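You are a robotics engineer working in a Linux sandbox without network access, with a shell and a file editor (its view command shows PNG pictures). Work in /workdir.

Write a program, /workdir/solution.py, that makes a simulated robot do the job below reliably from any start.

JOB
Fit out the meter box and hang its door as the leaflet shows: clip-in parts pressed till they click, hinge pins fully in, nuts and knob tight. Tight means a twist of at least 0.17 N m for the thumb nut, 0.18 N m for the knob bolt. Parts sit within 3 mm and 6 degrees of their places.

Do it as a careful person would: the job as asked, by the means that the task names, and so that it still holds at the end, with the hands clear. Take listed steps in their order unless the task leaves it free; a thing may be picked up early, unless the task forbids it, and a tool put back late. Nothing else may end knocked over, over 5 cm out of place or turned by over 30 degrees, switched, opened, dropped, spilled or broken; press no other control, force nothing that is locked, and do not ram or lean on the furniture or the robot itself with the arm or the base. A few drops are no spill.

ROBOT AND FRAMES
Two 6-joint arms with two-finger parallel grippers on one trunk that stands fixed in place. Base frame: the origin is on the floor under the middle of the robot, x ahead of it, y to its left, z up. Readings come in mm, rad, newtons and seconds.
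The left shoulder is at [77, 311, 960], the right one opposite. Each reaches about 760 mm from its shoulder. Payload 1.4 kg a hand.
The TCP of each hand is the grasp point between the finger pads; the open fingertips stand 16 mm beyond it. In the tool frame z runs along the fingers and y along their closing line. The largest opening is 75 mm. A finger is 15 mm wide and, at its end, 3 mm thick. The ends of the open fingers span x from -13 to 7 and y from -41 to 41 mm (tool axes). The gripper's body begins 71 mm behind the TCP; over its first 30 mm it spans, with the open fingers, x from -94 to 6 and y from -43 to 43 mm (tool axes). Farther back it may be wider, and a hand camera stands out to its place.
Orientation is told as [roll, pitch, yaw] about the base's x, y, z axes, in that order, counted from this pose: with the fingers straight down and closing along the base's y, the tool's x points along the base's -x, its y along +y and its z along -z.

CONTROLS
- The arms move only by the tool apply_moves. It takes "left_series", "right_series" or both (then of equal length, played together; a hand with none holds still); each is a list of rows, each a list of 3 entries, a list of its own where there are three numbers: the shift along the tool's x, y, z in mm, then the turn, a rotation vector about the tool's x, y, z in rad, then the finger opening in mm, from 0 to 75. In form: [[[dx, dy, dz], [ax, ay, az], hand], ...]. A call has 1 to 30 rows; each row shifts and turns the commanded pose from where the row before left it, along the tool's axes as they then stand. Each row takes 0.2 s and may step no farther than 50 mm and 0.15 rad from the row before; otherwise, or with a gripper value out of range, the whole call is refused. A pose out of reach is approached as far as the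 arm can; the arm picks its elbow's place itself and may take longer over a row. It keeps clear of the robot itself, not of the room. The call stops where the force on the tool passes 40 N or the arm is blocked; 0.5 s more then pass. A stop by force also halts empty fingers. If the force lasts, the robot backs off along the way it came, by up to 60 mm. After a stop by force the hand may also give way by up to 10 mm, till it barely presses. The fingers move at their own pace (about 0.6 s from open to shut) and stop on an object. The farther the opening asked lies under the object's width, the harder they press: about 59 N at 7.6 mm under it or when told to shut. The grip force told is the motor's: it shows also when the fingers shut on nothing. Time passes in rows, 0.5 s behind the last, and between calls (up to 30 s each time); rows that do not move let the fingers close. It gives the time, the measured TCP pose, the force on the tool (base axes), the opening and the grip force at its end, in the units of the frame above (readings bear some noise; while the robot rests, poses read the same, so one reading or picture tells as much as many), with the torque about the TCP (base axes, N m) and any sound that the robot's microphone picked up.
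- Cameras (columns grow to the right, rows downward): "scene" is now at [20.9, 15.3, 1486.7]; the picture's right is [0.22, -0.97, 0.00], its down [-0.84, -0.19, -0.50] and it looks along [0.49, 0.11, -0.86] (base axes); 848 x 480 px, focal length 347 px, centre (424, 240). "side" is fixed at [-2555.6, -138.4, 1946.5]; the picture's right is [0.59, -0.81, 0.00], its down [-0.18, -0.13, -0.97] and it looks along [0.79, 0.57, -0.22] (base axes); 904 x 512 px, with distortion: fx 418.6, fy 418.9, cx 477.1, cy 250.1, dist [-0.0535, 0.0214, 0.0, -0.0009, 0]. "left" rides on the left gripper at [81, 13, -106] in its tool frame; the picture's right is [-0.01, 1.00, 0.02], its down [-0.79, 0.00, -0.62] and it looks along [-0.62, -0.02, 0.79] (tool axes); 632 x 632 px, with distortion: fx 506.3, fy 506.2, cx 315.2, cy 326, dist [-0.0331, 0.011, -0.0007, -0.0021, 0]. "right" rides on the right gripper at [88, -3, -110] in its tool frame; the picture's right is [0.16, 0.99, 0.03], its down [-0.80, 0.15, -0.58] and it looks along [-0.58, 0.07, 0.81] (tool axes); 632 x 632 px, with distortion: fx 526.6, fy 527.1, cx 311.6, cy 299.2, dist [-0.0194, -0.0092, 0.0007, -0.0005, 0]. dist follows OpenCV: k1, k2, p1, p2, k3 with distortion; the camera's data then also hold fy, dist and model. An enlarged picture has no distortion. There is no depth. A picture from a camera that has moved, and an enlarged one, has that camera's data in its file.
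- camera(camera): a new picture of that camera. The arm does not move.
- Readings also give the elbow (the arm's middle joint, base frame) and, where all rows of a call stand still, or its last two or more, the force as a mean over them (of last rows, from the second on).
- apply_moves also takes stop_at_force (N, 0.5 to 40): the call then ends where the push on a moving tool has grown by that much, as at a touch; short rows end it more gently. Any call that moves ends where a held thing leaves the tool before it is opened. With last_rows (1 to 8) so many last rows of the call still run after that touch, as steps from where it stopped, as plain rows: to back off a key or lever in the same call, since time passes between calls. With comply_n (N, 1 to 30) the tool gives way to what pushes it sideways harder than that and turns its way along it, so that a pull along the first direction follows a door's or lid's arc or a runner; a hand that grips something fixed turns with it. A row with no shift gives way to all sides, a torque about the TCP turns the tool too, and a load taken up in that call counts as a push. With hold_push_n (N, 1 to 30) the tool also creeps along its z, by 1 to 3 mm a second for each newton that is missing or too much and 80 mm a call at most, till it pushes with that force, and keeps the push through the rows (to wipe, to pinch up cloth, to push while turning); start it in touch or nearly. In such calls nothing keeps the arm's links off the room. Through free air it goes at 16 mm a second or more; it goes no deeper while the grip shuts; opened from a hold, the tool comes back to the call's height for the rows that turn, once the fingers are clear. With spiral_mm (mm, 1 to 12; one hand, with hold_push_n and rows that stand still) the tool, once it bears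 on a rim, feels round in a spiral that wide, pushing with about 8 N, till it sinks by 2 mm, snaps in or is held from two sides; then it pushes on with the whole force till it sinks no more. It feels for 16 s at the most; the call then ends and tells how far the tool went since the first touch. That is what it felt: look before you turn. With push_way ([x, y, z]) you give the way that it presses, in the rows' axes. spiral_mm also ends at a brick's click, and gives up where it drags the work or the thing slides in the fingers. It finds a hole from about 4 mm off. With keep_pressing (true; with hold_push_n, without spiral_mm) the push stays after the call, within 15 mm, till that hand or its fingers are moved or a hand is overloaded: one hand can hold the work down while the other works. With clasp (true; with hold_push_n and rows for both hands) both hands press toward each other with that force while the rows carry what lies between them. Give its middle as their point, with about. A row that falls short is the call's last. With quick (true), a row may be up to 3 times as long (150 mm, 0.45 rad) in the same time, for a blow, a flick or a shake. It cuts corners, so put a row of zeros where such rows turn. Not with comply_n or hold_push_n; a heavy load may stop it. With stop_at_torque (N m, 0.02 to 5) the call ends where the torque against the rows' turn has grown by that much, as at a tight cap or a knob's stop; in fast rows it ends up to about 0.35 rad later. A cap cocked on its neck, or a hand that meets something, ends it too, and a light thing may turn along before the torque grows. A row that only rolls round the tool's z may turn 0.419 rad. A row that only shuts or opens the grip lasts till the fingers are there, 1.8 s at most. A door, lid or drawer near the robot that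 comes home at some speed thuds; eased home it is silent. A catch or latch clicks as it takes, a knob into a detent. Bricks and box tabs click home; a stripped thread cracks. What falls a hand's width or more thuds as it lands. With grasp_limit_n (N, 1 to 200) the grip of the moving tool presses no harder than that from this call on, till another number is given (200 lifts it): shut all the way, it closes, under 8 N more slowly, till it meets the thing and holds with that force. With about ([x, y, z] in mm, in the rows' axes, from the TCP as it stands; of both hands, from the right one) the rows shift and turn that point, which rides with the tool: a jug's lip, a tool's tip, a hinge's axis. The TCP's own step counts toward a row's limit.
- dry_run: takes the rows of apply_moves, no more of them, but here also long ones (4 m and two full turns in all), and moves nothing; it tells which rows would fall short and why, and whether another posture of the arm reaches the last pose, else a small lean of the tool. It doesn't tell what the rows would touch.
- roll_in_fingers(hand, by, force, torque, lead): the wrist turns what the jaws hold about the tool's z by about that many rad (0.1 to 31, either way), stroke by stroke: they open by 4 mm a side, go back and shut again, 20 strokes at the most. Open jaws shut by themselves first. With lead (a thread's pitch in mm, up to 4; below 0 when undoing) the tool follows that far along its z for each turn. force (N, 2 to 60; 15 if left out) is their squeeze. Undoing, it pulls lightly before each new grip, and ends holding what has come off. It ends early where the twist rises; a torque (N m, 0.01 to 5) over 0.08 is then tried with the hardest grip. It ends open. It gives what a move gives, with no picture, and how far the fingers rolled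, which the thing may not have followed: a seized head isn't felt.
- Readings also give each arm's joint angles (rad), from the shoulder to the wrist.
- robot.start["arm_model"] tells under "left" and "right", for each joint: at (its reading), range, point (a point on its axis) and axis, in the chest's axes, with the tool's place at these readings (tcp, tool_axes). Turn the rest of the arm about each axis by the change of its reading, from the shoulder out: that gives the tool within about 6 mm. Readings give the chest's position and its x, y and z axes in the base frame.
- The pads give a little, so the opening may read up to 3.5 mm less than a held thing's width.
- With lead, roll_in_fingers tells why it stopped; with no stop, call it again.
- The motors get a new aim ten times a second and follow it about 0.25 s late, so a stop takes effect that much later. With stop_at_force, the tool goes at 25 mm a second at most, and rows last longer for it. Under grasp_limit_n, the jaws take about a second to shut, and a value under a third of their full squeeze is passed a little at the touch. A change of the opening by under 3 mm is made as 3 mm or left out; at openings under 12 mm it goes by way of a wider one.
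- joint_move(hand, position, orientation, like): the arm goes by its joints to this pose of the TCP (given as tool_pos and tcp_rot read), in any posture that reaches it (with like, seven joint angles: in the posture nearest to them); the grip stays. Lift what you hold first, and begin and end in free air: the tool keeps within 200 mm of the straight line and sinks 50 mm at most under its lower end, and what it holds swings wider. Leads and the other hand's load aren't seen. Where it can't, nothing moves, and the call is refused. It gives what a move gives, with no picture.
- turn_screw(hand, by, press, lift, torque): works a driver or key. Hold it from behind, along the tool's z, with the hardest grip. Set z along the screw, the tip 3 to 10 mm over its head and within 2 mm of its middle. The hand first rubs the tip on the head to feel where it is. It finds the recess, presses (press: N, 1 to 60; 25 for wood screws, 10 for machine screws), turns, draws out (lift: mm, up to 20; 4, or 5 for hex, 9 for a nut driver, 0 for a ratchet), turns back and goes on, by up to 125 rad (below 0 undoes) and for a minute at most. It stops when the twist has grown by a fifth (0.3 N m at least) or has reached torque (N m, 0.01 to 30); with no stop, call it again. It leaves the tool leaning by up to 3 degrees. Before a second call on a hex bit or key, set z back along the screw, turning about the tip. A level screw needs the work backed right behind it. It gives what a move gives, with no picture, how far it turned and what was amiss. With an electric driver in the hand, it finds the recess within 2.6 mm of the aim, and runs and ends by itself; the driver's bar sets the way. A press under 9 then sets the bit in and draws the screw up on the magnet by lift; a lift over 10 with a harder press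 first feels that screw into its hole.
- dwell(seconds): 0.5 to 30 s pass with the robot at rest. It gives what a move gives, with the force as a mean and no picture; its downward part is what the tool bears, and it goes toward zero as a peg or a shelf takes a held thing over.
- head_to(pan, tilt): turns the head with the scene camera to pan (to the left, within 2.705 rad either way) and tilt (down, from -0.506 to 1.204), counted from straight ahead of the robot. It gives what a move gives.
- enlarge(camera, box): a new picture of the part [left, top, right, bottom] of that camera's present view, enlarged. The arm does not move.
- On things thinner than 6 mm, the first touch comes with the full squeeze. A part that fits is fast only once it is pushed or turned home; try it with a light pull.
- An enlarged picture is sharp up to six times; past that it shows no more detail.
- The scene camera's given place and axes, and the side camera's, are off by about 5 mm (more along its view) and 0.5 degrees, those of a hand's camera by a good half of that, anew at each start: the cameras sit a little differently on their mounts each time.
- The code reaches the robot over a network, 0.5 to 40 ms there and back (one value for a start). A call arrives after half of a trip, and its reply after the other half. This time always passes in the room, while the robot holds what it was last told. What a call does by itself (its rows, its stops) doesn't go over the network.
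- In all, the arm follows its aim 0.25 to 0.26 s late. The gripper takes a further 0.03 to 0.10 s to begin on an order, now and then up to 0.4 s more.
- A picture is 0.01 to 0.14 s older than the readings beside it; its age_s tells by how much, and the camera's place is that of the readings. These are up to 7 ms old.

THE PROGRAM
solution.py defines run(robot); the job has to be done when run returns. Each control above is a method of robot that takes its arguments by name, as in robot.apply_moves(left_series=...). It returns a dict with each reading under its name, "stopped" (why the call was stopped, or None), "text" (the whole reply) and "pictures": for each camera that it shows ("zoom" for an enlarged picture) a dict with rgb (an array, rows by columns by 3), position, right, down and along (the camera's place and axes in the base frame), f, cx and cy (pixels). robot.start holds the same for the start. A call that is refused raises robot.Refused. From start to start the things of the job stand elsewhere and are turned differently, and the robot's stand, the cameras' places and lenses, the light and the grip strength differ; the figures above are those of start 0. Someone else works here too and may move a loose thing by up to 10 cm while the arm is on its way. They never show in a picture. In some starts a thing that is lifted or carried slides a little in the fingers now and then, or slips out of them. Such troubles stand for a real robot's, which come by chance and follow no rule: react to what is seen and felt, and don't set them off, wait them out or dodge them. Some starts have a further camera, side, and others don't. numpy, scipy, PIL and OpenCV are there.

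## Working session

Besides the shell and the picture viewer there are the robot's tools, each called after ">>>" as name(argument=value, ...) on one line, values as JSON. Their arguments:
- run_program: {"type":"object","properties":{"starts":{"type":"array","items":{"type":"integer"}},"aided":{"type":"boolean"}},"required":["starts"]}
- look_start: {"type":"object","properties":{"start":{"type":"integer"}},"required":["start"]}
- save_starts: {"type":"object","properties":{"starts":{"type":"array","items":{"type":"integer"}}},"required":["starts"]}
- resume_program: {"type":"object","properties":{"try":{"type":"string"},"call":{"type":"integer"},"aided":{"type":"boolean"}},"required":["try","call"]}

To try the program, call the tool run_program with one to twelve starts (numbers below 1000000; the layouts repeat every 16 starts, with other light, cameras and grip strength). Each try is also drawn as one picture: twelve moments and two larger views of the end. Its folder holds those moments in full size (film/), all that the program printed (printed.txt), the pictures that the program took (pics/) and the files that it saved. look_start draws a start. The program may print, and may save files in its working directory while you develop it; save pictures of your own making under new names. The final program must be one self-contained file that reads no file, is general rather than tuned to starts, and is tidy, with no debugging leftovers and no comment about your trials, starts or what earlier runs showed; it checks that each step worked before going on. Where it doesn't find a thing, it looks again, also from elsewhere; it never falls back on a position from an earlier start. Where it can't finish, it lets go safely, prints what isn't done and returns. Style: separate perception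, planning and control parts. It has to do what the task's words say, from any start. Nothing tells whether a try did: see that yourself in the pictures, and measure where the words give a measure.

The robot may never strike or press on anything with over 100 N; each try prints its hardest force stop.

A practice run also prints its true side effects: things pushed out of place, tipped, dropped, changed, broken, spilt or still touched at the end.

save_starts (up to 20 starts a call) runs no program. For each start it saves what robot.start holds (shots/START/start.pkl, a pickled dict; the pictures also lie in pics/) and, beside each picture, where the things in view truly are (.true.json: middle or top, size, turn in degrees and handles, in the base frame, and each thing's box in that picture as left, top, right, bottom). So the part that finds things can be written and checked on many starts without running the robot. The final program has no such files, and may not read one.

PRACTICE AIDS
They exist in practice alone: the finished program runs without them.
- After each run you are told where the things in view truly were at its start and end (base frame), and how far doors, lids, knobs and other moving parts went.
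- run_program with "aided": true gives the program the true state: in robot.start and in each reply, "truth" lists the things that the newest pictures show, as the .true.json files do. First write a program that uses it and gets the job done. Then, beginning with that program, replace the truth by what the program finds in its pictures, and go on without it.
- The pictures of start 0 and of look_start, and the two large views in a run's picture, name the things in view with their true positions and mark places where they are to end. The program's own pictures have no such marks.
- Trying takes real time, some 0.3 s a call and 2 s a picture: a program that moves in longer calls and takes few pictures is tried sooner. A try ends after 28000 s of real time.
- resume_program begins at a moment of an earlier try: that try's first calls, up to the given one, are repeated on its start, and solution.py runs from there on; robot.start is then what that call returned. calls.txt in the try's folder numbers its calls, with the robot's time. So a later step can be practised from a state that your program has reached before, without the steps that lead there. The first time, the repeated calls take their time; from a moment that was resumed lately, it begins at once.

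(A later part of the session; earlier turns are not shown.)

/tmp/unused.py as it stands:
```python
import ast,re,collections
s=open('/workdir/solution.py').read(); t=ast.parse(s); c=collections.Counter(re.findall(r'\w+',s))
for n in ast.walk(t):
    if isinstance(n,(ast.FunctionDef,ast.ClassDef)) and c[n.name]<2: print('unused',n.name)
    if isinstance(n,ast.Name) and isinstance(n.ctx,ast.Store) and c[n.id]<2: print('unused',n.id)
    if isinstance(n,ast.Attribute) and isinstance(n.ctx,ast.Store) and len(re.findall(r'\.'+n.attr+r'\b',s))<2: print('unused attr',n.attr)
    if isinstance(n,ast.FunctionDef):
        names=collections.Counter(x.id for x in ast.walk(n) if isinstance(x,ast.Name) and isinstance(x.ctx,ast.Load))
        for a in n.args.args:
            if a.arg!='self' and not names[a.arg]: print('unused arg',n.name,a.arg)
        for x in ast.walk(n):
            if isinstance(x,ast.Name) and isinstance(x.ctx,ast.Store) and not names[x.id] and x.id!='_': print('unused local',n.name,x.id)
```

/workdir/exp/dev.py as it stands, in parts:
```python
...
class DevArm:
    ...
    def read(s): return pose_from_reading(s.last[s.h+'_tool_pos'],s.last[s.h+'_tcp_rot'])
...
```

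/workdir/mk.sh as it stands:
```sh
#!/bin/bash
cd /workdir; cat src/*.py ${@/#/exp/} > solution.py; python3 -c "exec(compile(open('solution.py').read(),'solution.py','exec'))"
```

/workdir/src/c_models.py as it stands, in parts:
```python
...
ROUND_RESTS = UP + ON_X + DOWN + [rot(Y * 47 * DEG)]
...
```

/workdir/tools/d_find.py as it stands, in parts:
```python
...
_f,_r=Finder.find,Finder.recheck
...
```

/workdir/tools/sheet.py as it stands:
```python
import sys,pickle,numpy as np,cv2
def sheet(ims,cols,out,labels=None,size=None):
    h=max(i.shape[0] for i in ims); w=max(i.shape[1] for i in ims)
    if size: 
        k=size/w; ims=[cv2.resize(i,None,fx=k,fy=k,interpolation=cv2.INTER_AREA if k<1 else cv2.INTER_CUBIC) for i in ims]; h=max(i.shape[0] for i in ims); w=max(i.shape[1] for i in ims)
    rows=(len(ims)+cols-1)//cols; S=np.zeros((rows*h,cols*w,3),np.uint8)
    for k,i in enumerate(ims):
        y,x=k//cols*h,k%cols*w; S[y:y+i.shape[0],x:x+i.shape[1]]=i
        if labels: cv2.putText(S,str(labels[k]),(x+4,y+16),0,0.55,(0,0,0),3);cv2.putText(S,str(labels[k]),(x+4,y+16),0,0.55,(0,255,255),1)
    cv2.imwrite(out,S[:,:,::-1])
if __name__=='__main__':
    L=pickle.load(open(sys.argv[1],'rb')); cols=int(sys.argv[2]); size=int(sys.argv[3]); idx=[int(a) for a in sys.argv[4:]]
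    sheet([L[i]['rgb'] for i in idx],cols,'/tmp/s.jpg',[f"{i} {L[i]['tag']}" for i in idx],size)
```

```bash
cd /workdir && ./mk.sh && python3 /tmp/unused.py; cp -r src bak/44; cd tools; export OMP_NUM_THREADS=1; head -30 d_find.py; head -40 d_plan.py; (python3 d_find.py > /tmp/dfind.txt 2>&1 &); (python3 d_plan.py > /tmp/dplan.txt 2>&1 &); sleep 420; cat /tmp/dfind.txt | cut -c1-200; cat /tmp/dplan.txt | cut -c1-250
```

```text
unused run
unused __getitem__
from calib import *
import time
J=pickle.load(open('/workdir/data/jigs2.pkl','rb')); ims=[]; res={}
def crop(m,b,r=45):
    u=m.project(b.middle).astype(int); r=int(max(r,b.radius*2.2)); p=dict(m.p); x,y=max(u[0]-r,0),max(u[1]-r,0); p['rgb']=m.rgb[y:u[1]+r,x:u[0]+r]; p['cx']-=x; p['cy']-=y; v=V(p); v.pose=m.pose
    return cv2.resize(draw(v,[b],3),(190,190),interpolation=cv2.INTER_AREA)
O=['']
_f,_r=Finder.find,Finder.recheck
def find(s,kind,c,*a):
    g=_f(s,kind,c+1,*a); O[0]+=' '+kind.name.split()[-1][:2]+' '+' '.join(f'{x.score*100:.0f}' for x in g[:c])+(f'|{g[c].score*100:.0f}' if len(g)>c else '|-'); return g[:c]
def recheck(s,*a): g=_r(s,*a); O[0]+=f' r{g.score*100:.0f}'; return g
Finder.find,Finder.recheck=find,recheck
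if __name__=='__main__':
  for n in [int(a) for a in sys.argv[1:]] or range(16):
    L=pickle.load(open(f'/workdir/data/scene{n}.pkl','rb')); T,s,C=J[n]; m=V(stitch(L[1:])); m.pose=C; t0=time.time(); O[0]=f'{n:2d}'
    w=World.__new__(World); w.greys={}; w.calibration=Calibration({'scene':C}); w.calibration.box=Body(BOX,T,s); w.overview=m; w.scene_view=lambda p:m; w.take_stock()
    res[n]=[(p.kind.name,p.body.pose) for p in w.parts if p.body]; o=O[0]
    for p in w.parts:
        kind,b=p.kind,p.body
        if not b: o+=' MISSING '+kind.name; continue
        tr=[t for t in L[0]['truth'] if t['name']==kind.name]; tilt=math.acos(np.clip(b.pose[2,2],-1,1))/DEG; bad=kind is KNOB and gap(b.pose,w.box.place(KNOB_IN_RACK))[0]>1
        if tr and kind is not PIN:
            t=min(tr,key=lambda t:norm(t['centre']-b.middle)); e=norm(t['centre']-b.middle)-0.008*norm(b.middle-w.jig[2].middle)
            if e>3.5 or abs(tilt-t['tilt'])>6: o+=f'(!{kind.name[-5:]} {e:.0f} t{tilt:.0f}/{t["tilt"]:.0f})'; bad=True
        if bad: ims.append((crop(m,b),f'{n} {kind.name[-5:]} {tilt:.0f}'))
    print(o,f'{time.time()-t0:.0f}s',flush=True)
  ims=ims[:50]; ims and sheet([i[0] for i in ims],8,'/tmp/s.jpg',[i[1] for i in ims])
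  if len(res)==16: pickle.dump(res,open('/workdir/data/found.pkl','wb'))
from calib import *
import time
J=pickle.load(open('/workdir/data/jigs2.pkl','rb')); Fd=pickle.load(open('/workdir/data/found.pkl','rb'))
_P=Part
def Part(k,b):
    p=_P(k); p.body=b; return p
K={k.name:k for k,_ in KIT}
cams={h:(85,0,-110) for h in HANDS}; offs={h:np.zeros(6) for h in HANDS}
for n in [int(a) for a in sys.argv[1:]] or range(16):
    T,s,_=J[n]; home=Body(BOX,T,s); M=pose(-T[:3,1]*np.clip(T[0,3]-WORKING_DISTANCE,0,LONGEST_PULL)); T=M@T; box=Body(BOX,T,s); jig=[Body(x,T,s) for x in(BOX,BOARD,RACK_SHAPE)]
    parts=[Part(K[k],Body(K[k].shape,M@p,s)) for k,p in Fd[n] if k not in('knob bolt','hinge pin')]+[Part(k,Body(k.shape,box.place(p),s)) for k,p in zip((KNOB,PIN,PIN),[KNOB_IN_RACK]+PINS_IN_RACK)]; o=f'{n:2d} x{T[0,3]:4.0f} y{T[1,3]:4.0f}'; t0=time.time()
    jig0=[b.at(home.pose) for b in jig]
    for p in parts: p.body=p.body.at(inverse(M)@p.body.pose)
    class H: world=type('W',(),dict(box=home,parts=parts))
    for p in Handler.strays(H):
        rel=bench_relief(home,jig0+[q.body for q in parts if q is not p]); P=Planner(p.kind,s,Space(rel,home,AS_READ)); o+=' '+p.kind.name.split()[-1][:2]+':'
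        for i in range(5):
            pl=resting_places(p.kind,home,rel,p.body.middle); t=P.first_transfer(p.body.pose,[x for x in pl if x[2,2]>.9],pl,HOVER*Z)
            if not t: o+='X'; break
            lean=lambda pl:math.acos(-(pl@t.grasp.tool)[2,2].clip(-1,1))/DEG
            o+=f'{t.grasp.hand[0].upper()}{lean(p.body.pose):.0f}>{lean(t.place):.0f}'; p.body=p.body.at(t.place)
            if t.final: break
    o+=' |'
    for p in parts: p.body=p.body.at(M@p.body.pose)
    for st in STEPS:
        kind=st.kind; seat=box.place(pose(st.seat,st.turn))
        p=min((p for p in parts if p.kind is kind and not p.fitted),key=lambda p:norm(p.body.middle-seat[:3,3])); goals=[seat]; o+=' '+kind.name.split()[-1][:2]+':'
        rel=bench_relief(home,jig+[q.body for q in parts if q is not p]); sp=Space(rel,home,AS_READ); P=Planner(kind,s,sp)
        for i in range(5):
            t=P.first_transfer(p.body.pose,goals,wide_resting_places(kind,box,home,rel) if kind.large else resting_places(kind,box,rel,p.body.middle),(st.rim*s+18)*seat[:3,2])
            if not t: o+='X'; break
            lean=lambda pl:math.acos(-(pl@t.grasp.tool)[2,2].clip(-1,1))/DEG
            o+=f'{t.grasp.hand[0].upper()}{lean(p.body.pose):.0f}>{lean(t.place):.0f}'; p.body=p.body.at(t.place)
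            if t.final: break
        p.body=p.body.at(seat); p.fitted=True
        if st.fastening=='thread':
            r=turning_stroke(kind,s,seat,sp); o+=f'({r[0][0]}{len(r[1])*7.5-7.5:.0f}@{math.acos(-r[1][0][2,2].clip(-1,1))/DEG:.0f})' if r else '(X)'
    print(o,f'{time.time()-t0:.0f}s',flush=True)
Traceback (most recent call last):
  File "/workdir/tools/d_find.py", line 16, in <module>
    w=World.__new__(World); w.greys={}; w.calibration=Calibration({'scene':C}); w.calibration.box=Body(BOX,T,s); w.overview=m; w.scene_view=lambda p:m; w.take_stock()
                                                                                                                                                        ~~~~~~~~~~~~^^
  File "/workdir/src/f_world.py", line 217, in take_stock
    self.survey()
    ~~~~~~~~~~~^^
  File "/workdir/src/f_world.py", line 273, in survey
    self.find_missing(finder, margin, earlier)
    ~~~~~~~~~~~~~~~~~^^^^^^^^^^^^^^^^^^^^^^^^^
  File "/workdir/src/f_world.py", line 281, in find_missing
    guesses = finder.find(kind, missing, self.bodies(), ground, earlier[kind] if earlier else ())
  File "/workdir/tools/d_find.py", line 10, in find
    g=_f(s,kind,c+1,*a); O[0]+=' '+kind.name.split()[-1][:2]+' '+' '.join(f'{x.score*100:.0f}' for x in g[:c])+(f'|{g[c].score*100:.0f}' if len(g)>c else '|-'); return g[:c]
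                ~^~
TypeError: can only concatenate list (not "int") to list
 0 x 470 y  73 gr:L7>8 nu:L23>23 | gr:L7>8 gr:L0>0 gr:L0>0 bo:R30>30 nu:L8>8(l135@0) nu:R7>8(r150@8) ca:R30>60 ca:R0>0R30>60 ca:R0>0R52>38R23>23 li:R22>23 sw:R22>68L8>8 me:R0>0L23>23 co:R30>30 do:L7>8 pi:L38>40 pi:L17>7R30>33 bo:L0>0(l180@0) wi:L8>8 
 1 x 471 y -67 ca:R30>60 ca:R22>68 gr:R0>0 gr:R22>23 nu:R7>8 | gr:L0>0 gr:R0>0 gr:L0>0 bo:R23>22 nu:L7>8(l142@8) nu:R8>8(r142@0) ca:R15>15 ca:R0>0R30>60 ca:R30>30 li:R0>0 sw:R30>30 me:R15>15 co:R22>23 do:L30>30 pi:L38>47 pi:L7>7R23>23 bo:L8>8(r180@0)
 2 x 470 y 100 gr:L21>22 gr:L22>22L52>38 gr:R15>15 nu:L15>15 | gr:L8>8 gr:L0>0 gr:L0>0 bo:R15>15L15>15 nu:L0>0(l128@0) nu:L1>0(l150@15) ca:R37>38 ca:R30>60 ca:R0>0R52>38L30>30 li:R23>23 sw:R60>30L8>8 me:L23>22 co:R37>38 do:L0>0 pi:L30>33 pi:L15>15R15
 3 x 502 y 134 gr:L15>15 gr:R7>8 nu:R7>8 | gr:L0>0 gr:L0>0 gr:L0>0 bo:R15>15L0>0 nu:L7>8(l120@0) nu:L23>23(l90@8) ca:L8>8L52>38L23>23 ca:R30>60 ca:R23>68L23>23 li:L0>0 sw:R15>15L15>15 me:L15>15 co:L22>23 do:L22>23 pi:L33>41 pi:L8>75 bo:L0>0(l180@0) w
 4 x 485 y -26 wi:L0>0 ca:R38>68 gr:R60>30 gr:L28>0 | gr:L0>0 gr:L0>0R0>0 gr:L0>0 bo:R23>22 nu:L0>0(l142@8) nu:R8>8(r135@0) ca:R23>23 ca:R0>0R38>52 ca:R22>23 li:R0>0 sw:R22>68L23>23 me:R23>22 co:R23>23 do:L30>30 pi:L45>47 pi:L7>7R30>33 bo:L8>8(r180@0
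 5 x 471 y  99 wi:L27>8 gr:R31>15 nu:L27>30 | gr:L0>0 gr:L0>0 gr:L0>0 bo:R22>22L15>15 nu:L0>0(l135@0) nu:L0>0(r135@15) ca:R30>30R30>60 ca:L30>30 ca:R30>30 li:R22>23 sw:R0>0L8>8 me:R0>0L30>30 co:R38>38 do:L8>8 pi:L30>30 pi:L15>15R30>33 bo:L0>0(l180@0)
 6 x 508 y  47 ca:R52>38 ca:R59>38 gr:L0>0 nu:R15>15 nu:L60>30 | gr:L0>0 gr:L8>8 gr:L0>0 bo:R22>22L30>30 nu:L8>8(l105@0) nu:R15>15(r82@15) ca:R38>38 ca:R30>30 ca:R0>0R45>45 li:R23>23 sw:R45>45L23>23 me:L30>30 co:R30>30 do:L22>23 pi:L38>47 pi:L0>0R0>0
 7 x 470 y  -5 wi:L10>15 co:R18>8 ca:R14>45 gr:R0>0 nu:L15>15 | gr:L0>0 gr:R0>0 gr:L0>0 bo:R23>22 nu:L8>8(l135@0) nu:R8>8(r142@0) ca:R23>23 ca:R0>0R30>60 ca:R7>8R52>38R15>15 li:R0>0 sw:R0>0R38>52L15>15 me:R30>30 co:L15>15 do:L23>23 pi:L30>33 pi:L7>7R
 8 x 470 y 130 gr:L25>22 | gr:L0>0 gr:L0>0 gr:L0>0 bo:R0>0L0>0 nu:L0>0(l120@0) nu:L0>0(l82@0) ca:L15>15 ca:L23>23 ca:R46>45R30>30 li:R0>0L0>0 sw:R43>45L8>8 me:L15>15 co:L30>30 do:L15>15 pi:L15>21 pi:L8>60 bo:L0>0(l180@0) wi:L0>0 16s
 9 x 470 y 140 me:L0>0 gr:L15>15 nu:R30>60L23>23R23>68 | gr:L0>0 gr:L0>0 gr:L0>0 bo:R30>30L8>8 nu:L8>8(l128@0) nu:L7>8(l82@0) ca:L30>60L15>15 ca:R30>60 ca:R22>68L15>15 li:R30>30 sw:L23>68L23>23 me:L0>0 co:R0>0L30>30 do:L0>0 pi:L40>47 pi:L15>76 bo:L0>
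10 x 514 y  70 ca:R24>68 gr:L22>23 gr:L30>60R15>15R37>52 nu:R53>38 | gr:L0>0 gr:L30>30 gr:L0>0 bo:R0>0L22>22 nu:L6>8(l135@0) nu:R23>23(l90@23) ca:L30>30 ca:R0>0L45>45 ca:R30>30 li:R30>30 sw:R0>0L15>15 me:R0>0L30>30 co:R38>38 do:L22>23 pi:L38>40 pi:L0
11 x 471 y 158 ca:R3>0L45>45 ca:R0>0L45>45 gr:L7>8 gr:L22>22L60>30 nu:R15>15 | gr:L8>8 gr:L0>0 gr:L0>0 bo:R38>38L8>8 nu:L8>8(l128@0) nu:L23>23(l165@15) ca:L15>15 ca:L15>15 ca:L23>23 li:L30>30 sw:R0>0L45>45L0>0 me:L15>15 co:R0>0L23>23 do:L0>0 pi:L30>3
12 x 470 y 172 ca:R0>0L45>45 gr:L0>0 nu:L22>23 nu:L7>8 | gr:L0>0 gr:L0>0 gr:L0>0 bo:R30>30L0>0 nu:L8>8(l120@0) nu:L8>8(l82@0) ca:L15>15 ca:R30>60 ca:R22>68L15>15 li:L30>30 sw:R0>0L45>45L0>0 me:L15>15 co:R0>0L30>30 do:L0>0 pi:L40>40 pi:L8>8R30>77 bo:L
13 x 492 y 150 ca:R23>68 nu:R7>8 nu:L7>8 | gr:L15>15 gr:L0>0 gr:L0>0 bo:R23>23L0>0 nu:L8>8(l120@0) nu:L23>23(l90@8) ca:L15>15 ca:R0>0R38>53 ca:R0>0R38>52L23>23 li:L30>30 sw:R45>45R0>0L15>15 me:L0>0 co:R0>0L23>23 do:L8>8 pi:L33>41 pi:L15>76 bo:L0>0(l1
14 x 514 y -25 gr:L30>30 nu:L22>23 nu:R30>30 | gr:L0>0 gr:R0>0 gr:L0>0 bo:R22>23 nu:L0>0(l142@15) nu:R0>0(r142@8) ca:R30>60 ca:R30>60 ca:R0>0R45>45R23>23 li:R15>15 sw:R37>52L30>30 me:R8>8R30>30 co:R30>30 do:L30>30 pi:L47>52 pi:L8>7R30>33 bo:L8>8(r180
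15 x 470 y  70 nu:R30>30 | gr:L0>0 gr:L0>0 gr:L0>0 bo:R30>30 nu:L0>0(l128@0) nu:R7>8(r150@8) ca:L15>15R30>60 ca:R30>60 ca:R0>0R30>60R23>23 li:R22>23 sw:R52>38L15>15 me:L30>30 co:R30>30 do:L8>8 pi:L23>27 pi:L15>15R30>33 bo:L0>0(l180@0) wi:L15>15 20s
```

```bash
cd /workdir && grep -c X /tmp/dplan.txt; grep -o '[a-z]*:[A-Z0-9>]*X' /tmp/dplan.txt; cat src/e_recognise.py
```

```text
0


# ======================================================================================
# Perception, part 2: finding the loose parts by colour and outline.
# ======================================================================================

SMALL = 62.0
DARK, PALE = ("black", "grey", "iron", "hole", "ink"), ("white", "ivory", "steel")
LOOK_ALIKE = {"black": DARK, "grey": (*DARK, "steel"), "white": PALE, "steel": PALE}


def ramp(value, none, full):
    return np.clip((value - none) / (full - none), 0, 1)


def surroundings(values):
    """The median over a wide area round each pixel, for values between -3 and 3."""
    levels = np.clip(128 + 40 * values[::4, ::4], 0, 255).astype(np.uint8)
    return (cv2.resize(cv2.medianBlur(levels, 31), values.shape[::-1]).astype(np.float32) - 128) / 40


def colour_maps(view, grey):
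    """For each of the kit's colours, how well each pixel has it; `grey` is how steel looks."""
    red, green, blue = cv2.split(np.log((view.rgb + np.float32(8)) / (grey + 8).astype(np.float32)))
    redness, yellowness, light = red - green, green - blue, green - surroundings(green)
    tint, golden = np.hypot(redness, yellowness), yellowness - np.maximum(surroundings(yellowness), 0.25)
    glint = ramp(light, 0.25, 0.5) * ramp(green, 0.5, 0.7) * ramp(yellowness, 0.1, 0.2)
    maps = {"black": ramp(light, -0.25, -0.55) * ramp(tint, 0.28, 0.14),
            "grey": ramp(tint, 0.24, 0.13) * ramp(light, 0.4, 0.1),
            "white": ramp(tint, 0.2, 0.11) * ramp(green, -0.5, 0.2),
            "steel": ramp(tint, 0.2, 0.11) * ramp(green, -1.0, -0.3),
            "green": ramp(redness, -0.15, -0.35),
            "yellow": ramp(golden, 0.25, 0.5) * ramp(green, -0.6, 0.0),
            "brass": np.maximum(ramp(golden, 0.1, 0.3) * ramp(redness, -0.15, 0.0), glint),
            "brown": ramp(redness, 0.15, 0.28) * ramp(green, -0.25, -0.5)}
    return {**maps, "ivory": maps["white"], "iron": maps["black"]}


def silhouette(view, bodies):
    mask = np.zeros(view.size[::-1], np.uint8)
    for _, corners in layers(bodies):
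        paint(mask, view.project(corners), 1)
    return mask


Guess = collections.namedtuple("Guess", "score body leaning doubt")


def best_first(guesses):
    return sorted(guesses, key=lambda guess: -guess.score)


class Finder:
    """Looks for parts in one view; `home` is where the box first stood on the bench."""

    def __init__(self, view, box, home, grey):
        self.view, self.box, self.home, self.ground = view, box, home, None
        self.coarse, self.coarser = view.reduced(2), view.reduced(6)
        self.colours = colour_maps(self.coarse, grey)

    def find(self, kind, parts, known, ground, earlier=()):
        """The best guesses, new or earlier ones, for some missing parts of a kind that lie on a relief."""
        self.ground, count = ground, len(parts)
        fallen = [self._settled(part.trace, -Z) for part in parts if part.trace]
        fallen = [body for body in fallen if self.view.shows(self.view.project(body.middle))]
        spots = [*(body.world(kind.shape.centroid) for body in fallen), *self._spots(kind, 2 * count + 7, known)]
        guesses = self._refined_guesses(kind, spots, fallen, 8 + 6 * count, known)
        if kind is PIN:
            guesses += self._by_colour(kind.colour)._refined_guesses(kind, spots, fallen, 8, known)
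        found = []
        for guess in best_first(guess._replace(score=guess.score - min(part.doubt(guess.body) for part in parts))
                                for guess in [*guesses, *earlier]):
            if len(found) < count and self._covered(guess.body, [other.body for other in found]) < 0.3:
                found.append(guess)
        return found

    def rival(self, kind, body, known, ground):
        """Another way for a round part to lie at its spot, if there is one that fits the view plainly better."""
        self.ground = ground
        guesses = best_first(self._refined_guesses(kind, [body.world(kind.shape.centroid)], [body], 8, known))
        alike = [guess.score for guess in guesses if guess.body.pose[:3, 2] @ body.pose[:3, 2] > 0.85]
        return guesses[0].body if guesses[0].score > max([kind.least_score, *alike]) + 0.08 else None

    def _by_colour(self, colour):
        """A finder that sees only the outlines of one colour, and so is not misled by the glints on a shiny part."""
        twin = copy.copy(self)
        twin.view = twin.coarse = self.coarse.showing(cv2.merge([100 + 150 * self.colours[colour]] * 3))
        twin.view.blockers = self.view.blockers
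        return twin

    def _refined_guesses(self, kind, spots, fallen, count, known):
        guesses = best_first(guess for spot in spots for guess in self._guesses(kind, spot))[:count]
        guesses = [guess for guess in guesses if guess.score > 0.35 * guesses[0].score]
        return [self.refine(kind, guess, known) for guess in guesses + [Guess(0, body, True, 0.04) for body in fallen]]

    def refine(self, kind, guess, known):
        """Fits a guess to the sharp picture, keeping it on the ground."""
        body = guess.body
        turn = min(2.5 / body.radius, 0.14)
        lean = max(turn, 0.1 * (not kind.large)) if guess.leaning else 0.004
        near = [other for other in known if other.distance(body.middle) < body.radius + 40]
        stages = [(self.view, share * spread([1.5, 1.5, 0.5], [lean, lean, turn]), 40) for share in (1.0, 0.3)]
        if kind.large and guess.leaning:
            shares = (self.coarser, 1.0), (self.coarser, 0.6), (self.coarse, 0.4), (self.coarse, 0.3), (self.view, 0.15)
            stages[:1] = [(view, share * spread(9, [0.12, 0.12, 0.07]), 200) for view, share in shares]
        for view, doubt, tries in stages:
            fit = align([view], [body], doubt, None, near, tries)
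            body = self._settled(body.at(fit.motion @ body.pose), body.middle - self.view.eye)
        score = fit.score * self._size_credit(body) * self._colour_share(kind, body, near)
        return guess._replace(score=score - guess.doubt - 0.12 * self._topples(body), body=body)

    def recheck(self, kind, body, known):
        """The guess that a part is still where it was; this is taken as sure if it would be hidden there."""
        turn = min(1.5 / body.radius, 0.08)
        doubt = spread([2.0, 2.0, 0.5], 0) + spread(0, [turn, turn, 0.25 if kind.round else turn], body.pose)
        fit = align([self.view], [body], doubt, None, known, 60)
        score = fit.score * (0.8 + 0.3 * self._colour_share(kind, body.at(fit.motion @ body.pose)))
        spun = body.at(body.pose @ pose(rotation=rot(Z * (fit.twist[3:] @ body.pose[:3, 2]) * kind.round)))
        return Guess(1.0 if fit.samples < 25 else score * ramp(norm(fit.twist[:3]), 12, 4), spun, False, 0)

    def _bench_mask(self, beyond):
        """Which pixels of the coarse view show the board or the bench, up to some way beyond the board's back."""
        pixels = np.moveaxis(np.indices(self.coarser.size[::-1])[::-1], 0, -1)
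        points = self.coarser.at_height(pixels.reshape(-1, 2), self.box.world((0, 0, BOARD_TOP))[2])
        mask = np.zeros(len(points), bool)
        board, bench = (self.box, BOARD_X[1] + 15, BOARD_Y[0] - 15), (self.home, BENCH_HALF, BENCH_FRONT - 10)
        for body, half, front in (board, bench):
            x, y, _ = body.local(points).T
            mask |= (np.abs(x) < half) & (y > front) & (y < BOARD_Y[1] + beyond)
        for body in self.view.blockers:
            mask &= ~body.hides(points, self.view.eye)
        return cv2.resize(mask.reshape(pixels.shape[:2]).astype(np.float32), self.coarse.size.tolist())

    def _spots(self, kind, count, known):
        """Points just over the ground with much of the kind's colour that no known thing accounts for."""
        view, free = self.coarse, self._bench_mask(60 * kind.large)
        alike = LOOK_ALIKE.get(kind.colour, (kind.colour,))
        for item, corners in layers([body for body in known if body.radius > SMALL], True):
            if item.colour != "wood":
                paint(free, view.project(corners), 0.3 * (item.colour not in alike))
        free *= 1 - cv2.dilate(silhouette(view, [body for body in known if body.radius <= SMALL]), None)
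        middle = view.at_height(view.size * [0.5, 0.4], self.box.pose[2, 3])
        size = max(np.sort(kind.shape.high - kind.shape.low)[1] * self.box.scale * view.pixels_per_mm(middle), 10)
        amount = self.colours[kind.colour] * free
        around = cv2.blur(amount, (int(3 * size),) * 2) * (1.5 if kind is PIN else 0.6)
        amount = cv2.blur(cv2.blur(amount, (int(size),) * 2), (7, 7)) - around
        enough = max(0.04, 0.2 * amount.max())
        for _ in range(count):
            _, most, _, site = cv2.minMaxLoc(amount)
            if most > enough:
                ray = view.at_height(np.array(site, float), self.ground.bench + np.arange(110, 5, -2.0)[:, None])
                yield ray[np.argmax(ray[:, 2] < np.maximum(self.ground.height(ray, -6), self.ground.bench) + 9)]
                cv2.circle(amount, site, int(0.7 * size), 0.0, -1)

    def _guesses(self, kind, spot):
        """The likeliest few ways in which a part might lie at a spot."""
        view, radius = self.coarser if kind.large else self.coarse, kind.shape.radius * self.box.scale

        def attempt(middle, rotation, reach, leaning, doubt):
            place = pose(middle - rotation @ kind.shape.centroid * self.box.scale, rotation)
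            body = Body(kind.shape, place, self.box.scale)
            score, body = slide(view, body, math.ceil(reach * view.pixels_per_mm(spot)))
            return Guess(score * self._size_credit(body) - doubt / 2, body, leaning, doubt)

        guesses = best_first(attempt(spot, rotation, 5 + 0.3 * radius, leaning, doubt)
                             for rotation, leaning, doubt in self._attitudes(kind, spot, radius))
        best = [guess for guess in guesses if not guess.leaning][:5]
        for guess in [guess for guess in guesses if guess.leaning][:3]:
            for turn in itertools.product((0.25, 0.25, 0.12), (X, -X, Y, -Y, Z, -Z)):
                rotation = rot(turn[0] * turn[1] * (0.2 if kind.large else 1)) @ guess.body.pose[:3, :3]
                middle = guess.body.world(kind.shape.centroid)
                guess = best_first([guess, attempt(middle, rotation, 3, True, guess.doubt)])[0]
            best.append(guess)
        return [guess._replace(score=guess.score * self._colour_share(kind, guess.body)) for guess in best]

    def _attitudes(self, kind, spot, radius):
        """Each way of lying flat, and of leaning where the ground has a step, with how unlikely it is."""
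        ring = circle(1.0, 0.0, sides=48)
        heights = self.ground.height(spot + (radius + 12) * ring)
        axis = cross(unit((heights - heights.mean()) @ ring), Z)
        leans = (0.0, *kind.leans) if np.ptp(heights) > 5 else (0.0,)
        steps = 2 * round(min(max(0.9 * radius, 18), 72) / 2)
        for lean, (rank, rest) in itertools.product(leans, enumerate(kind.rests)):
            folds = len(kind.alike) if abs(rest[2, 2]) > 0.9 else 1
            doubt = 0.04 * (lean != 0) + 0.06 * (rank > 1 + kind.round)
            count = 1 if folds >= 12 else max(math.ceil(steps / folds), 5)
            for turn in np.linspace(0, 2 * math.pi / folds, count, endpoint=False):
                yield rot(lean * axis) @ rot(turn * Z) @ rest, lean != 0, doubt

    def _settled(self, body, ray):
        """The body moved along a ray to the lowest place where it is not sunk in the ground."""
        points = body.world(body.shape.points[thin_out(len(body.shape.points), 300)])
        shifts = np.arange(body.corners[:, 2].min() - self.ground.bench, -110, -0.5)[:, None] * ray / -ray[2]
        moved = points + shifts[:, None]
        sunk = (self.ground.height(moved, -2) - moved[..., 2]).max(1)
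        first = np.argmax(sunk < 0.5)
        return body.at(shifted(body.pose, shifts[first] + np.clip(sunk[first], 0, 0.5) * ray / ray[2]))

    def _topples(self, body):
        """From 0, where the body's middle lies over what bears it, to 1, where it lies well outside."""
        points = body.world(body.shape.points)
        gaps = points[:, 2] - self.ground.height(points, 2)
        feet = cv2.convexHull(points[gaps < max(gaps.min(), 0) + 2, :2].astype(np.float32))
        return float(ramp(-cv2.pointPolygonTest(feet, body.world(body.shape.centroid)[:2].tolist(), True), 1, 3))

    def _size_credit(self, body):
        """Favours a guess that accounts for more of the picture."""
        _, width, length = np.sort(body.shape.high - body.shape.low) * body.scale * self.view.pixels_per_mm(body.middle)
        return min(self.view.area(body) / (width * length), 1.0) ** 0.3

    def _patch(self, body):
        """The window of the coarse view round a body, and its corner."""
        pixels = self.coarse.project(body.corners)
        low = np.clip(pixels.min(0) - 6, 0, self.coarse.size - 2).astype(int)
        high = np.clip(pixels.max(0) + 7, low + 1, self.coarse.size).astype(int)
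        return (slice(low[1], high[1]), slice(low[0], high[0])), low

    def _colour_share(self, kind, body, others=()):
        """How well the colours bear a guess out: right ones inside, others round it, shade in holes, no second part."""
        window, corner = self._patch(body)
        names, light = ["outside", "any", "hole", *self.colours], self.coarse.rgb[window][..., 1] + 8.0
        labels = np.zeros(light.shape, np.uint8)
        for item, corners in layers([body], True):
            if isinstance(item, Piece) or body.pose[:3, :3] @ item.normal @ (self.view.eye - corners[0]) > 0:
                label = names.index(item.colour if item.colour in names else "any")
                paint(labels, self.coarse.project(corners) - corner, label)
        right = sum(self.colours[names[k]][window][labels == k].sum() for k in np.unique(labels) if k > 2)
        ring = (cv2.dilate(labels, None, iterations=4) > 0) & (cv2.dilate(labels, None) == 0)
        spill = self.colours[kind.colour][window][ring].sum() / max(ring.sum(), 1)
        glare = light[labels == 2].mean() / light[labels > 0].mean() if kind.round and (labels == 2).any() else 0
        taken = self._covered(body, [other for other in others if other.radius <= SMALL])
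        return float(ramp(right / max((labels > 2).sum(), 1), 0, 0.65) * (1 - 0.7 * spill) * ramp(taken, 0.7, 0.25)
                     * (1 - 0.4 * ramp(glare, 0.98, 1.12)))

    def _covered(self, body, others):
        if not others:
            return 0.0
        own = silhouette(self.coarse, [body])
        return np.count_nonzero(own & silhouette(self.coarse, others)) / max(np.count_nonzero(own), 1)
```

```bash
cd /workdir/tools && export OMP_NUM_THREADS=1 && python3 - <<'E'
s=open('d_find.py').read()
s=s.replace("g=_f(s,kind,c+1,*a);","g=_f(s,kind,list(c)+[c[0]],*a); c=len(c);")
open('d_find.py','w').write(s)
E
(python3 d_find.py 0 1 2 3 4 5 6 7 > /tmp/dfind1.txt 2>&1 &); timeout 560 python3 d_find.py 8 9 10 11 12 13 14 15 > /tmp/dfind2.txt 2>&1; sleep 10; cat /tmp/dfind1.txt /tmp/dfind2.txt | cut -c1-330
```

```text
 0 r58 r54 r53 do 67|- bo 60|- me 62|- wi 68|-6 sw 75|10 co 77|- ca 66 63 59|5 li 64|- gr 75 70|- gr 79|- nu 76 64|- 24s
 1 r11 r46 r48 do 59|6 bo 67|- me 58|- wi 74|- bo 28|12 sw 62|24 co 72|- ca 67 63 57|- li 61|4 gr 75 57|- gr 76|- nu 76 70|- bo 28|11 28s
 2 r60 r52 r54 do 67|- bo 67|- me 64|10 wi 75|- sw 53|26 co 80|- ca 60 58 53|- li 62|- gr 48 28|- gr 80|- nu 75 64|- gr 48 28|-(!ommet 0 t47/90) 25s
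 3 r57 r51 r51 do 61|- bo 62|- me 57|- wi 73|- sw 60|26 co 88|- ca 74 62 56|-10 li 54|- gr 73 62|- gr 77|- nu 72 63|- 25s
 4 r62 r52 r50 do 64|- bo 63|- me 61|7 wi 83|4 sw 69|31 co 74|- ca 64 62 58|-15 li 60|- gr 53 49|- gr 75|- nu 76 71|- gr 49|18 23s
 5 r65 r55 r54 do 68|- bo 69|- me 54|12 wi 64|-3 sw 61|24 co 74|- ca 69 60 52|- li 66|1 gr 76 76|- gr 64|- nu 71 70|- 22s
 6 r58 r49 r47 do 60|5 bo 61|- me 55|- wi 55|4 sw 64|24 co 74|- ca 69 59 47|- li 55|8 gr 74 57|- gr 73|- nu 61 26|- ca 47|10 nu 26|- MISSING thumb nut 26s
 7 r65 r48 r48 do 61|- bo 68|- me 65|- wi 52|4 sw 63|21 co 83|- ca 64 54 53|- li 59|- gr 77 60|- gr 77|- nu 77|- nu 66|21 24s
 8 r61 r54 r50 do 65|- bo 69|- me 65|- wi 66|-2 sw 69|22 co 71|- ca 62 55 52|- li 46|- gr 76 76|16 gr 64|- nu 70 58|- li 47|- 26s
 9 r64 r54 r49 do 56|- bo 69|- me 53|- wi 70|- sw 69|20 co 73|- ca 69 69 59|-6 li 56|-2 gr 76 76|- gr 75|- nu 76 58|- 25s
10 r5 r52 r50 do 65|8 bo 64|- me 61|- wi 83|- bo 38|29 sw 62|19 co 80|- ca 59 55 53|15 li 55|- gr 75 70|- gr 62|- nu 60 30|- bo 40|5 nu 30|17(!b nut 2 t38/90) 27s
11 r63 r50 r51 do 65|- bo 67|- me 64|-1 wi 78|- sw 69|21 co 65|- ca 71 62 57|- li 61|- gr 60 30|- gr 77|- nu 72 71|- gr 30|-(!ommet 2 t25/90) 26s
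12 r59 r48 r48 do 51|- bo 62|- me 58|10 wi 68|- sw 71|22 co 82|- ca 58 56 55|13 li 60|- gr 75 70|- gr 72|- nu 75 57|- 22s
13 r61 r49 r52 do 58|- bo 67|- me 59|6 wi 71|19 sw 60|20 co 78|- ca 64 61 59|11 li 57|-3 gr 75 73|- gr 75|- nu 77 67|- 24s
14 r58 r52 r48 do 60|- bo 64|- me 55|- wi 80|8 sw 55|17 co 78|- ca 61 56 56|- li 56|- gr 76 72|1 gr 79|- nu 75 65|- 23s
15 r65 r49 r50 do 66|- bo 48|- me 65|- wi 73|- sw 64|35 co 76|- ca 67 67 62|- li 65|- gr 75 74|- gr 74|- nu 77 72|- bo 48|- 28s
```

```bash
cd /workdir/tools && export OMP_NUM_THREADS=1 && grep -n "src" calib.py | head; mkdir -p /tmp/old && cp calib.py d_find.py /tmp/old/ && cp sheet.py /tmp/old/ 2>/dev/null; cd /tmp/old && sed -i 's#/workdir/src#/workdir/bak/43#g' calib.py && sed -i "s#/tmp/s.jpg#/tmp/s_old.jpg#" d_find.py && head -12 calib.py
```

```text
2:import sys,pickle,re; sys.path[:0]=['/workdir/src','/workdir/tools']
5:for f in sorted(glob.glob('/workdir/src/*.py')): exec(compile(open(f).read(),f,'exec'),G)
"""dev bundle adjustment of shape parameters + per-view poses"""
import sys,pickle,re; sys.path[:0]=['/workdir/bak/43','/workdir/tools']
G={}
import glob
for f in sorted(glob.glob('/workdir/bak/43/*.py')): exec(compile(open(f).read(),f,'exec'),G)
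globals().update({k:v for k,v in G.items() if not k.startswith('__')})
from sheet import sheet
np.set_printoptions(precision=2,suppress=True,linewidth=200)
class V(View):
    def __init__(s,p): View.__init__(s,p); s.p=p; s.mask=None
def finger_masks(L):
    M={}
```

```bash
cd /tmp/old && export OMP_NUM_THREADS=1 && (python3 d_find.py 2 6 > /tmp/o1.txt 2>&1 &); python3 d_find.py 10 11 > /tmp/o2.txt 2>&1; sleep 5; cat /tmp/o1.txt /tmp/o2.txt | cut -c1-330
```

```text
 2 r60 r52 r54 do 67|- bo 67|- me 64|10 wi 75|- sw 53|26 co 80|- ca 60 58 53|- li 62|- gr 48 43|- gr 80|- nu 75 66|- gr 48 43|- 23s
 6 r58 r49 r47 do 60|5 bo 61|- me 55|- wi 55|- sw 64|24 co 74|- ca 69 59 47|- li 55|8 gr 74 57|- gr 73|- nu 61 33|- ca 47|10 nu 33|- 25s
10 r5 r52 r50 do 65|8 bo 64|- me 61|- wi 83|- bo 38|29 sw 62|19 co 80|- ca 59 55 53|15 li 55|- gr 75 70|14 gr 62|- nu 60 34|- bo 40|5 nu 34|18 26s
11 r63 r50 r51 do 65|- bo 67|- me 64|-1 wi 78|- sw 69|21 co 65|- ca 71 62 57|- li 61|- gr 60 38|- gr 77|- nu 72 71|- gr 38|- 24s
```

View /tmp/s.jpg

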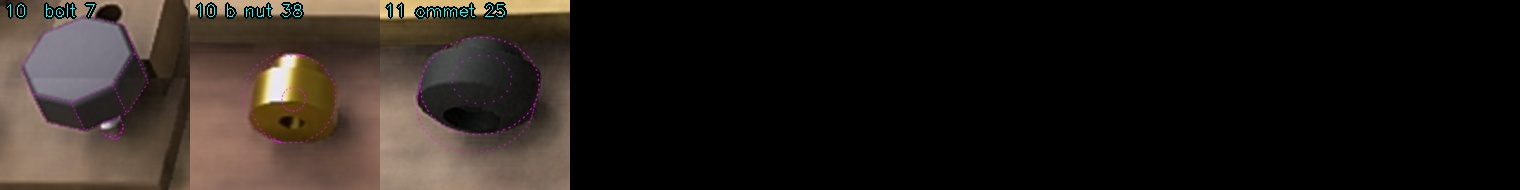

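```bash
cd /workdir && sed -n 118,200p src/c_models.py
```

```text
def knob_items():
    return [drum(15.0, (20.0, 32.0), "grey", sides=8, smooth=False, bevel=0.5), drum(8.0, (14.0, 20.0), "grey"),
            drum(2.8, (3.0, 14.0), "steel", sides=12), drum((1.2, 2.8), (0, 3.0), "steel", sides=12)]


BOX, BOARD, RACK_SHAPE = Shape(box_items(), 3.0), Shape(board_items(), 8.0), Shape(rack_items())
UP, DOWN, ON_X, ON_Y = [np.eye(3)], [rot(X * math.pi)], [rot(Y * math.pi / 2)], [rot(X * math.pi / 2)]
ROUND_RESTS = UP + ON_X + DOWN + [rot(Y * 47 * DEG)]


def bench_relief(home, bodies):
    """The relief of some bodies on the bench; `home` is the box as it first stood there."""
    void = home.world(rectangle(3000, (BENCH_FRONT - 800, BENCH_FRONT - 45), BENCH_TOP))
    return Relief(void[0, 2], void, bodies)


class Kind:
    """A sort of part.

    `colour` tells it from the bench, `rests` are the ways it can lie, `folds` counts the turns about z that
    leave it alike, `holds` are the pairs of faces to take it by, `weight` is in newtons, and `leans` are the
    angles by which it may tilt at a step in the ground.
    """

    def __init__(self, name, items, colour, rests, folds, holds, weight=0.2, leans=(0.3, 0.6, 0.9)):
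        self.name, self.colour, self.rests, self.holds = name, colour, rests, holds
        self.weight, self.leans = weight, leans
        self.round, self.large = folds >= 8, Shape(items, 0).radius > 100
        self.shape = Shape(items, 3.0 if self.large else 1.5)
        self.least_score = 0.3 if self.large else {"steel": 0.2, "grey": 0.23}.get(colour, 0.3)
        self.stands = rests[:2] if len(rests) > 1 and abs(rests[1][2, 2]) < 0.1 else rests[:1]
        self.alike = np.array([pose(rotation=rot(Z * 2 * math.pi * k / folds)) for k in range(folds)])


Hold = collections.namedtuple("Hold", "across up width length height middle")


def sides(across, width, length, z, at=(0, 0)):
    """A hold by two upright faces."""
    return Hold(across, Z, width, length, z[1] - z[0], np.array([*at, np.mean(z)]))


def ends(width, length, breadth):
    """A hold by top and bottom, for a part that lies on its side."""
    return Hold(Z, Y, width, length, breadth, width / 2 * Z)


CABLE_GROMMET = Kind("cable grommet", grommet_items(13.0, "black"), "black", ROUND_RESTS, 24,
                     [sides(X, 25.7, 9, (5.5, 14)), ends(17, 11, 11)])
EARTH_GROMMET = Kind("earth grommet", grommet_items(10.6, "green"), "green", ROUND_RESTS, 24,
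                     [sides(X, 21.0, 9, (5.5, 14)), ends(17, 8, 8)])
FUSE_BOARD = Kind("fuse board", fuse_board_items(), "brown", UP, 1,
                  [sides(Y, 52.2, 24, (4.1, 19), FUSE_BASES[0]), sides(X, 4.85, 36, (11, 19), (21.1, 23)),
                   sides(X, 36.85, 36, (11, 19), (37.1, 23))], 2.0, (0.12, 0.35))
NUT = Kind("thumb nut", nut_items(), "brass", ROUND_RESTS, 12, [sides(X, 22.5, 9, (6, 16)), ends(16, 11, 11)])
CARRIER = Kind("fuse carrier", carrier_items(), "white", UP + ON_X + DOWN + ON_Y, 2,
               [sides(X, 11, 27, (18, 30)), sides(Y, 30, 9, (18, 30)), sides(Y, 42, 13, (0, 16)),
                sides(X, 14, 40, (0, 16)), ends(31, 8, 25)])
LINK = Kind("neutral link", link_items(), "brass", UP + ON_Y + DOWN, 2,
            [sides(Y, 11.2, 39, (8.2, 19)), sides(X, 39.8, 11, (8.2, 19)), sides(X, 44, 8, (0, 8.2)),
             ends(19.1, 39, 11)], 0.4)
SWITCH = Kind("main switch", switch_items(), "white", UP + ON_X + ON_Y, 2,
              [sides(X, 17.9, 28, (15, 33)), sides(Y, 54, 17, (8, 23.9)), sides(Y, 28, 17, (23.9, 33))], 0.5)
METER = Kind("electric meter", meter_items(), "black", UP + ON_X + [ON_X[0].T], 1,
             [sides(X, 51.5, 44, (12, 33), (0, 7)), sides(Y, 60.9, 44, (19, 33), (0, 15.5))], 1.5)
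COVER = Kind("terminal cover", [block(48.6, 28.6, (0, 15.9), "yellow", bevel=0.6)], "yellow", UP + ON_Y, 2,
             [sides(X, 48.6, 28, (2, 15.9)), sides(Y, 28.6, 48, (2, 15.9))])
DOOR = Kind("case door", door_items(), "steel", UP, 1,
            [sides(Y, 10, 50, (33, 41.5), (0, -12)), sides(X, 68, 10, (20, 41), (0, -12))], 4.5, (0.12, 0.3))
PIN = Kind("hinge pin", pin_items(), "steel", ON_X, 24, [sides(X, 10.9, 7, (43.5, 61))])
KNOB = Kind("knob bolt", knob_items(), "grey", DOWN + ON_X + UP + [rot(Y * 62 * DEG)], 8,
            [sides(X, 29.0, 11, (20, 32))], leans=(-0.15, 0.4, 0.8))
WINDOW = Kind("sight window", window_items(), "black", UP + DOWN + ON_Y, 2,
              [sides(X, 56, 45, (4, 12.7)), sides(Y, 46, 55, (4, 12.7))])


# ======================================================================================
# The gripper, in the tool's frame.
# ======================================================================================

FINGER_FRONT, FINGERTIP, PAD_MIDDLE = 6.0, 16.5, (0, 0, 9.0)
```

```bash
cd /workdir && PYTHONPATH=. python3 - <<'E'
from tools.ed import *
sub('src/e_recognise.py','''        best = [guess for guess in guesses if not guess.leaning][:5]
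''','''        best = [guess for guess in guesses if not guess.doubt][:5]
        best += [guess for guess in guesses if guess.doubt and not guess.leaning][:4]
''',1)
sub('src/e_recognise.py','''0.06 * (rank > 1 + kind.round)''','''0.06 * (rest is ROUND_RESTS[-1] if kind.round else rank > 1)''',1)
E
cd tools; export OMP_NUM_THREADS=1; (python3 d_find.py 0 1 2 3 4 5 6 7 > /tmp/dfind1.txt 2>&1 &); timeout 560 python3 d_find.py 8 9 10 11 12 13 14 15 > /tmp/dfind2.txt 2>&1; sleep 10; cat /tmp/dfind1.txt /tmp/dfind2.txt | cut -c1-330
```

```text
 0 r58 r54 r53 do 67|- bo 60|- me 62|- wi 68|-6 sw 75|10 co 77|- ca 66 63 59|5 li 64|- gr 74 70|- gr 79|- nu 76 64|- 25s
 1 r11 r46 r48 do 59|6 bo 67|- me 58|- wi 74|- bo 28|18 sw 62|24 co 72|- ca 67 63 57|- li 61|4 gr 75 56|- gr 76|- nu 76 70|- bo 28|11 30s
 2 r60 r52 r54 do 67|- bo 67|- me 64|10 wi 75|- sw 53|26 co 80|- ca 60 58 54|- li 62|- gr 48 28|- gr 80|- nu 75 64|- gr 48 28|-(!ommet 0 t47/90) 25s
 3 r57 r51 r51 do 61|- bo 62|- me 57|- wi 73|- sw 60|26 co 88|- ca 74 62 56|-10 li 54|- gr 73 62|- gr 77|- nu 72 63|- 25s
 4 r62 r52 r50 do 64|- bo 63|- me 61|7 wi 83|4 sw 69|31 co 74|- ca 64 62 58|-15 li 60|- gr 53 49|- gr 75|- nu 76 71|- gr 50|18 24s
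 5 r65 r55 r54 do 68|- bo 69|- me 54|12 wi 64|- sw 61|27 co 74|- ca 69 60 52|- li 66|1 gr 76 76|- gr 64|- nu 71 70|- 23s
 6 r58 r49 r47 do 60|5 bo 61|- me 55|- wi 55|4 sw 64|24 co 74|- ca 69 59 47|- li 55|8 gr 74 57|- gr 73|- nu 61 26|- ca 47|10 nu 33|- 27s
 7 r65 r48 r48 do 61|- bo 68|- me 65|- wi 52|4 sw 63|21 co 83|- ca 64 54 53|- li 59|- gr 77 60|- gr 77|- nu 77|- nu 66|- 24s
 8 r61 r54 r50 do 65|- bo 69|- me 65|- wi 66|-2 sw 69|27 co 71|- ca 62 55 52|- li 46|- gr 76 76|- gr 64|- nu 70 58|- li 47|- 26s
 9 r64 r54 r49 do 56|- bo 69|- me 54|- wi 70|- sw 69|19 co 73|- ca 69 69 59|-6 li 56|5 gr 76 76|- gr 75|- nu 76 58|- 27s
10 r5 r52 r50 do 65|8 bo 64|- me 61|- wi 83|- bo 38|29 sw 62|19 co 80|- ca 59 55 53|15 li 55|- gr 75 70|- gr 62|- nu 60 30|- bo 40|5 nu 34|- 27s
11 r63 r50 r51 do 65|- bo 67|- me 64|-1 wi 78|- sw 69|21 co 65|- ca 71 62 57|- li 62|- gr 60 30|- gr 77|- nu 72 71|- gr 38|- 26s
12 r59 r48 r48 do 51|- bo 62|- me 58|10 wi 68|- sw 71|22 co 82|- ca 58 56 55|13 li 60|- gr 75 70|- gr 72|- nu 75 57|- 24s
13 r61 r49 r52 do 58|- bo 67|- me 59|6 wi 71|19 sw 60|20 co 78|- ca 64 61 59|11 li 58|-3 gr 75 73|- gr 75|- nu 77 67|- 25s
14 r58 r52 r48 do 60|- bo 64|- me 55|- wi 80|8 sw 55|17 co 78|- ca 61 56 55|- li 56|- gr 76 72|- gr 79|- nu 75 65|- 24s
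15 r65 r49 r50 do 66|- bo 48|- me 65|- wi 73|- sw 64|35 co 76|- ca 67 67 62|- li 65|- gr 75 74|- gr 74|- nu 77 72|- bo 48|- 29s
```

```bash
cd /workdir && PYTHONPATH=. python3 - <<'E'
from tools.ed import *
sub('src/e_recognise.py','''fallen, 8 + 6 * count, known)''','''fallen, 12 + 9 * count, known)''',1)
sub('src/e_recognise.py','''[body], 8, known))''','''[body], 12, known))''',1)
E
awk 'length>120 {print FILENAME": "FNR": "length}' src/*.py
cd tools; export OMP_NUM_THREADS=1; (python3 d_find.py 0 1 2 3 4 5 6 7 > /tmp/dfind1.txt 2>&1 &); timeout 560 python3 d_find.py 8 9 10 11 12 13 14 15 > /tmp/dfind2.txt 2>&1; sleep 10; cat /tmp/dfind1.txt /tmp/dfind2.txt | cut -c1-330
```

```text
 0 r58 r54 r53 do 67|- bo 60|- me 62|5 wi 68|-6 sw 75|11 co 77|- ca 66 63 59|6 li 64|- gr 76 70|- gr 79|- nu 76 64|- 25s
 1 r11 r46 r48 do 59|6 bo 67|- me 58|- wi 74|6 bo 28|18 sw 62|24 co 72|- ca 67 63 57|- li 61|4 gr 75 57|- gr 77|- nu 76 70|- bo 28|11 32s
 2 r60 r52 r54 do 67|- bo 67|- me 64|10 wi 75|- sw 53|26 co 80|- ca 60 58 54|- li 62|- gr 48 43|- gr 80|- nu 75 64|- gr 48 43|- 29s
 3 r57 r51 r51 do 61|- bo 62|- me 57|0 wi 73|- sw 60|26 co 88|- ca 75 62 56|-10 li 54|- gr 73 62|- gr 77|- nu 72 63|- 28s
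 4 r62 r52 r50 do 64|- bo 63|- me 61|7 wi 83|4 sw 69|31 co 74|- ca 64 62 58|-3 li 60|- gr 53 50|- gr 75|- nu 76 71|- gr 50|19 26s
 5 r65 r55 r54 do 68|- bo 69|- me 54|12 wi 64|2 sw 61|27 co 74|- ca 69 60 52|- li 66|1 gr 76 76|- gr 64|- nu 71 70|- 25s
 6 r58 r49 r47 do 60|5 bo 61|- me 55|- wi 55|8 sw 64|24 co 74|- ca 69 59 47|- li 55|8 gr 74 57|- gr 73|- nu 61 33|- ca 47|10 nu 33|- 30s
 7 r65 r48 r48 do 61|- bo 68|- me 65|- wi 52|4 sw 63|21 co 83|- ca 64 54 53|- li 59|- gr 77 61|- gr 77|- nu 77|- nu 66|21 27s
 8 r61 r54 r50 do 65|- bo 69|- me 65|- wi 66|-2 sw 69|27 co 71|- ca 62 55 52|- li 46|- gr 76 76|16 gr 64|- nu 70 58|19 li 47|16 27s
 9 r64 r54 r49 do 56|- bo 69|- me 54|- wi 70|20 sw 69|20 co 73|- ca 69 69 59|-6 li 56|5 gr 76 76|- gr 75|- nu 76 58|- 30s
10 r5 r52 r50 do 65|8 bo 64|- me 61|- wi 83|- bo 40|29 sw 62|26 co 80|- ca 59 55 53|15 li 55|- gr 75 70|- gr 62|- nu 60 30|- bo 41|5 nu 34|17 33s
11 r63 r50 r51 do 65|- bo 67|- me 64|-1 wi 79|- sw 69|21 co 65|- ca 71 62 57|- li 62|- gr 60 38|- gr 77|- nu 72 71|- gr 38|- 29s
12 r59 r48 r48 do 51|- bo 62|- me 58|10 wi 68|- sw 71|22 co 82|- ca 58 56 55|13 li 60|- gr 75 70|- gr 72|- nu 75 63|- 27s
13 r61 r49 r52 do 58|- bo 67|- me 59|6 wi 71|19 sw 60|20 co 78|- ca 64 61 59|11 li 58|-3 gr 75 73|- gr 75|- nu 77 67|- 28s
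14 r58 r52 r48 do 60|- bo 64|- me 55|- wi 80|8 sw 55|17 co 78|- ca 61 56 56|- li 56|- gr 76 72|1 gr 79|- nu 75 65|- 27s
15 r65 r49 r50 do 66|- bo 48|- me 65|- wi 73|- sw 64|35 co 76|- ca 67 67 62|- li 65|- gr 75 74|- gr 74|- nu 77 72|- bo 48|- 33s
```

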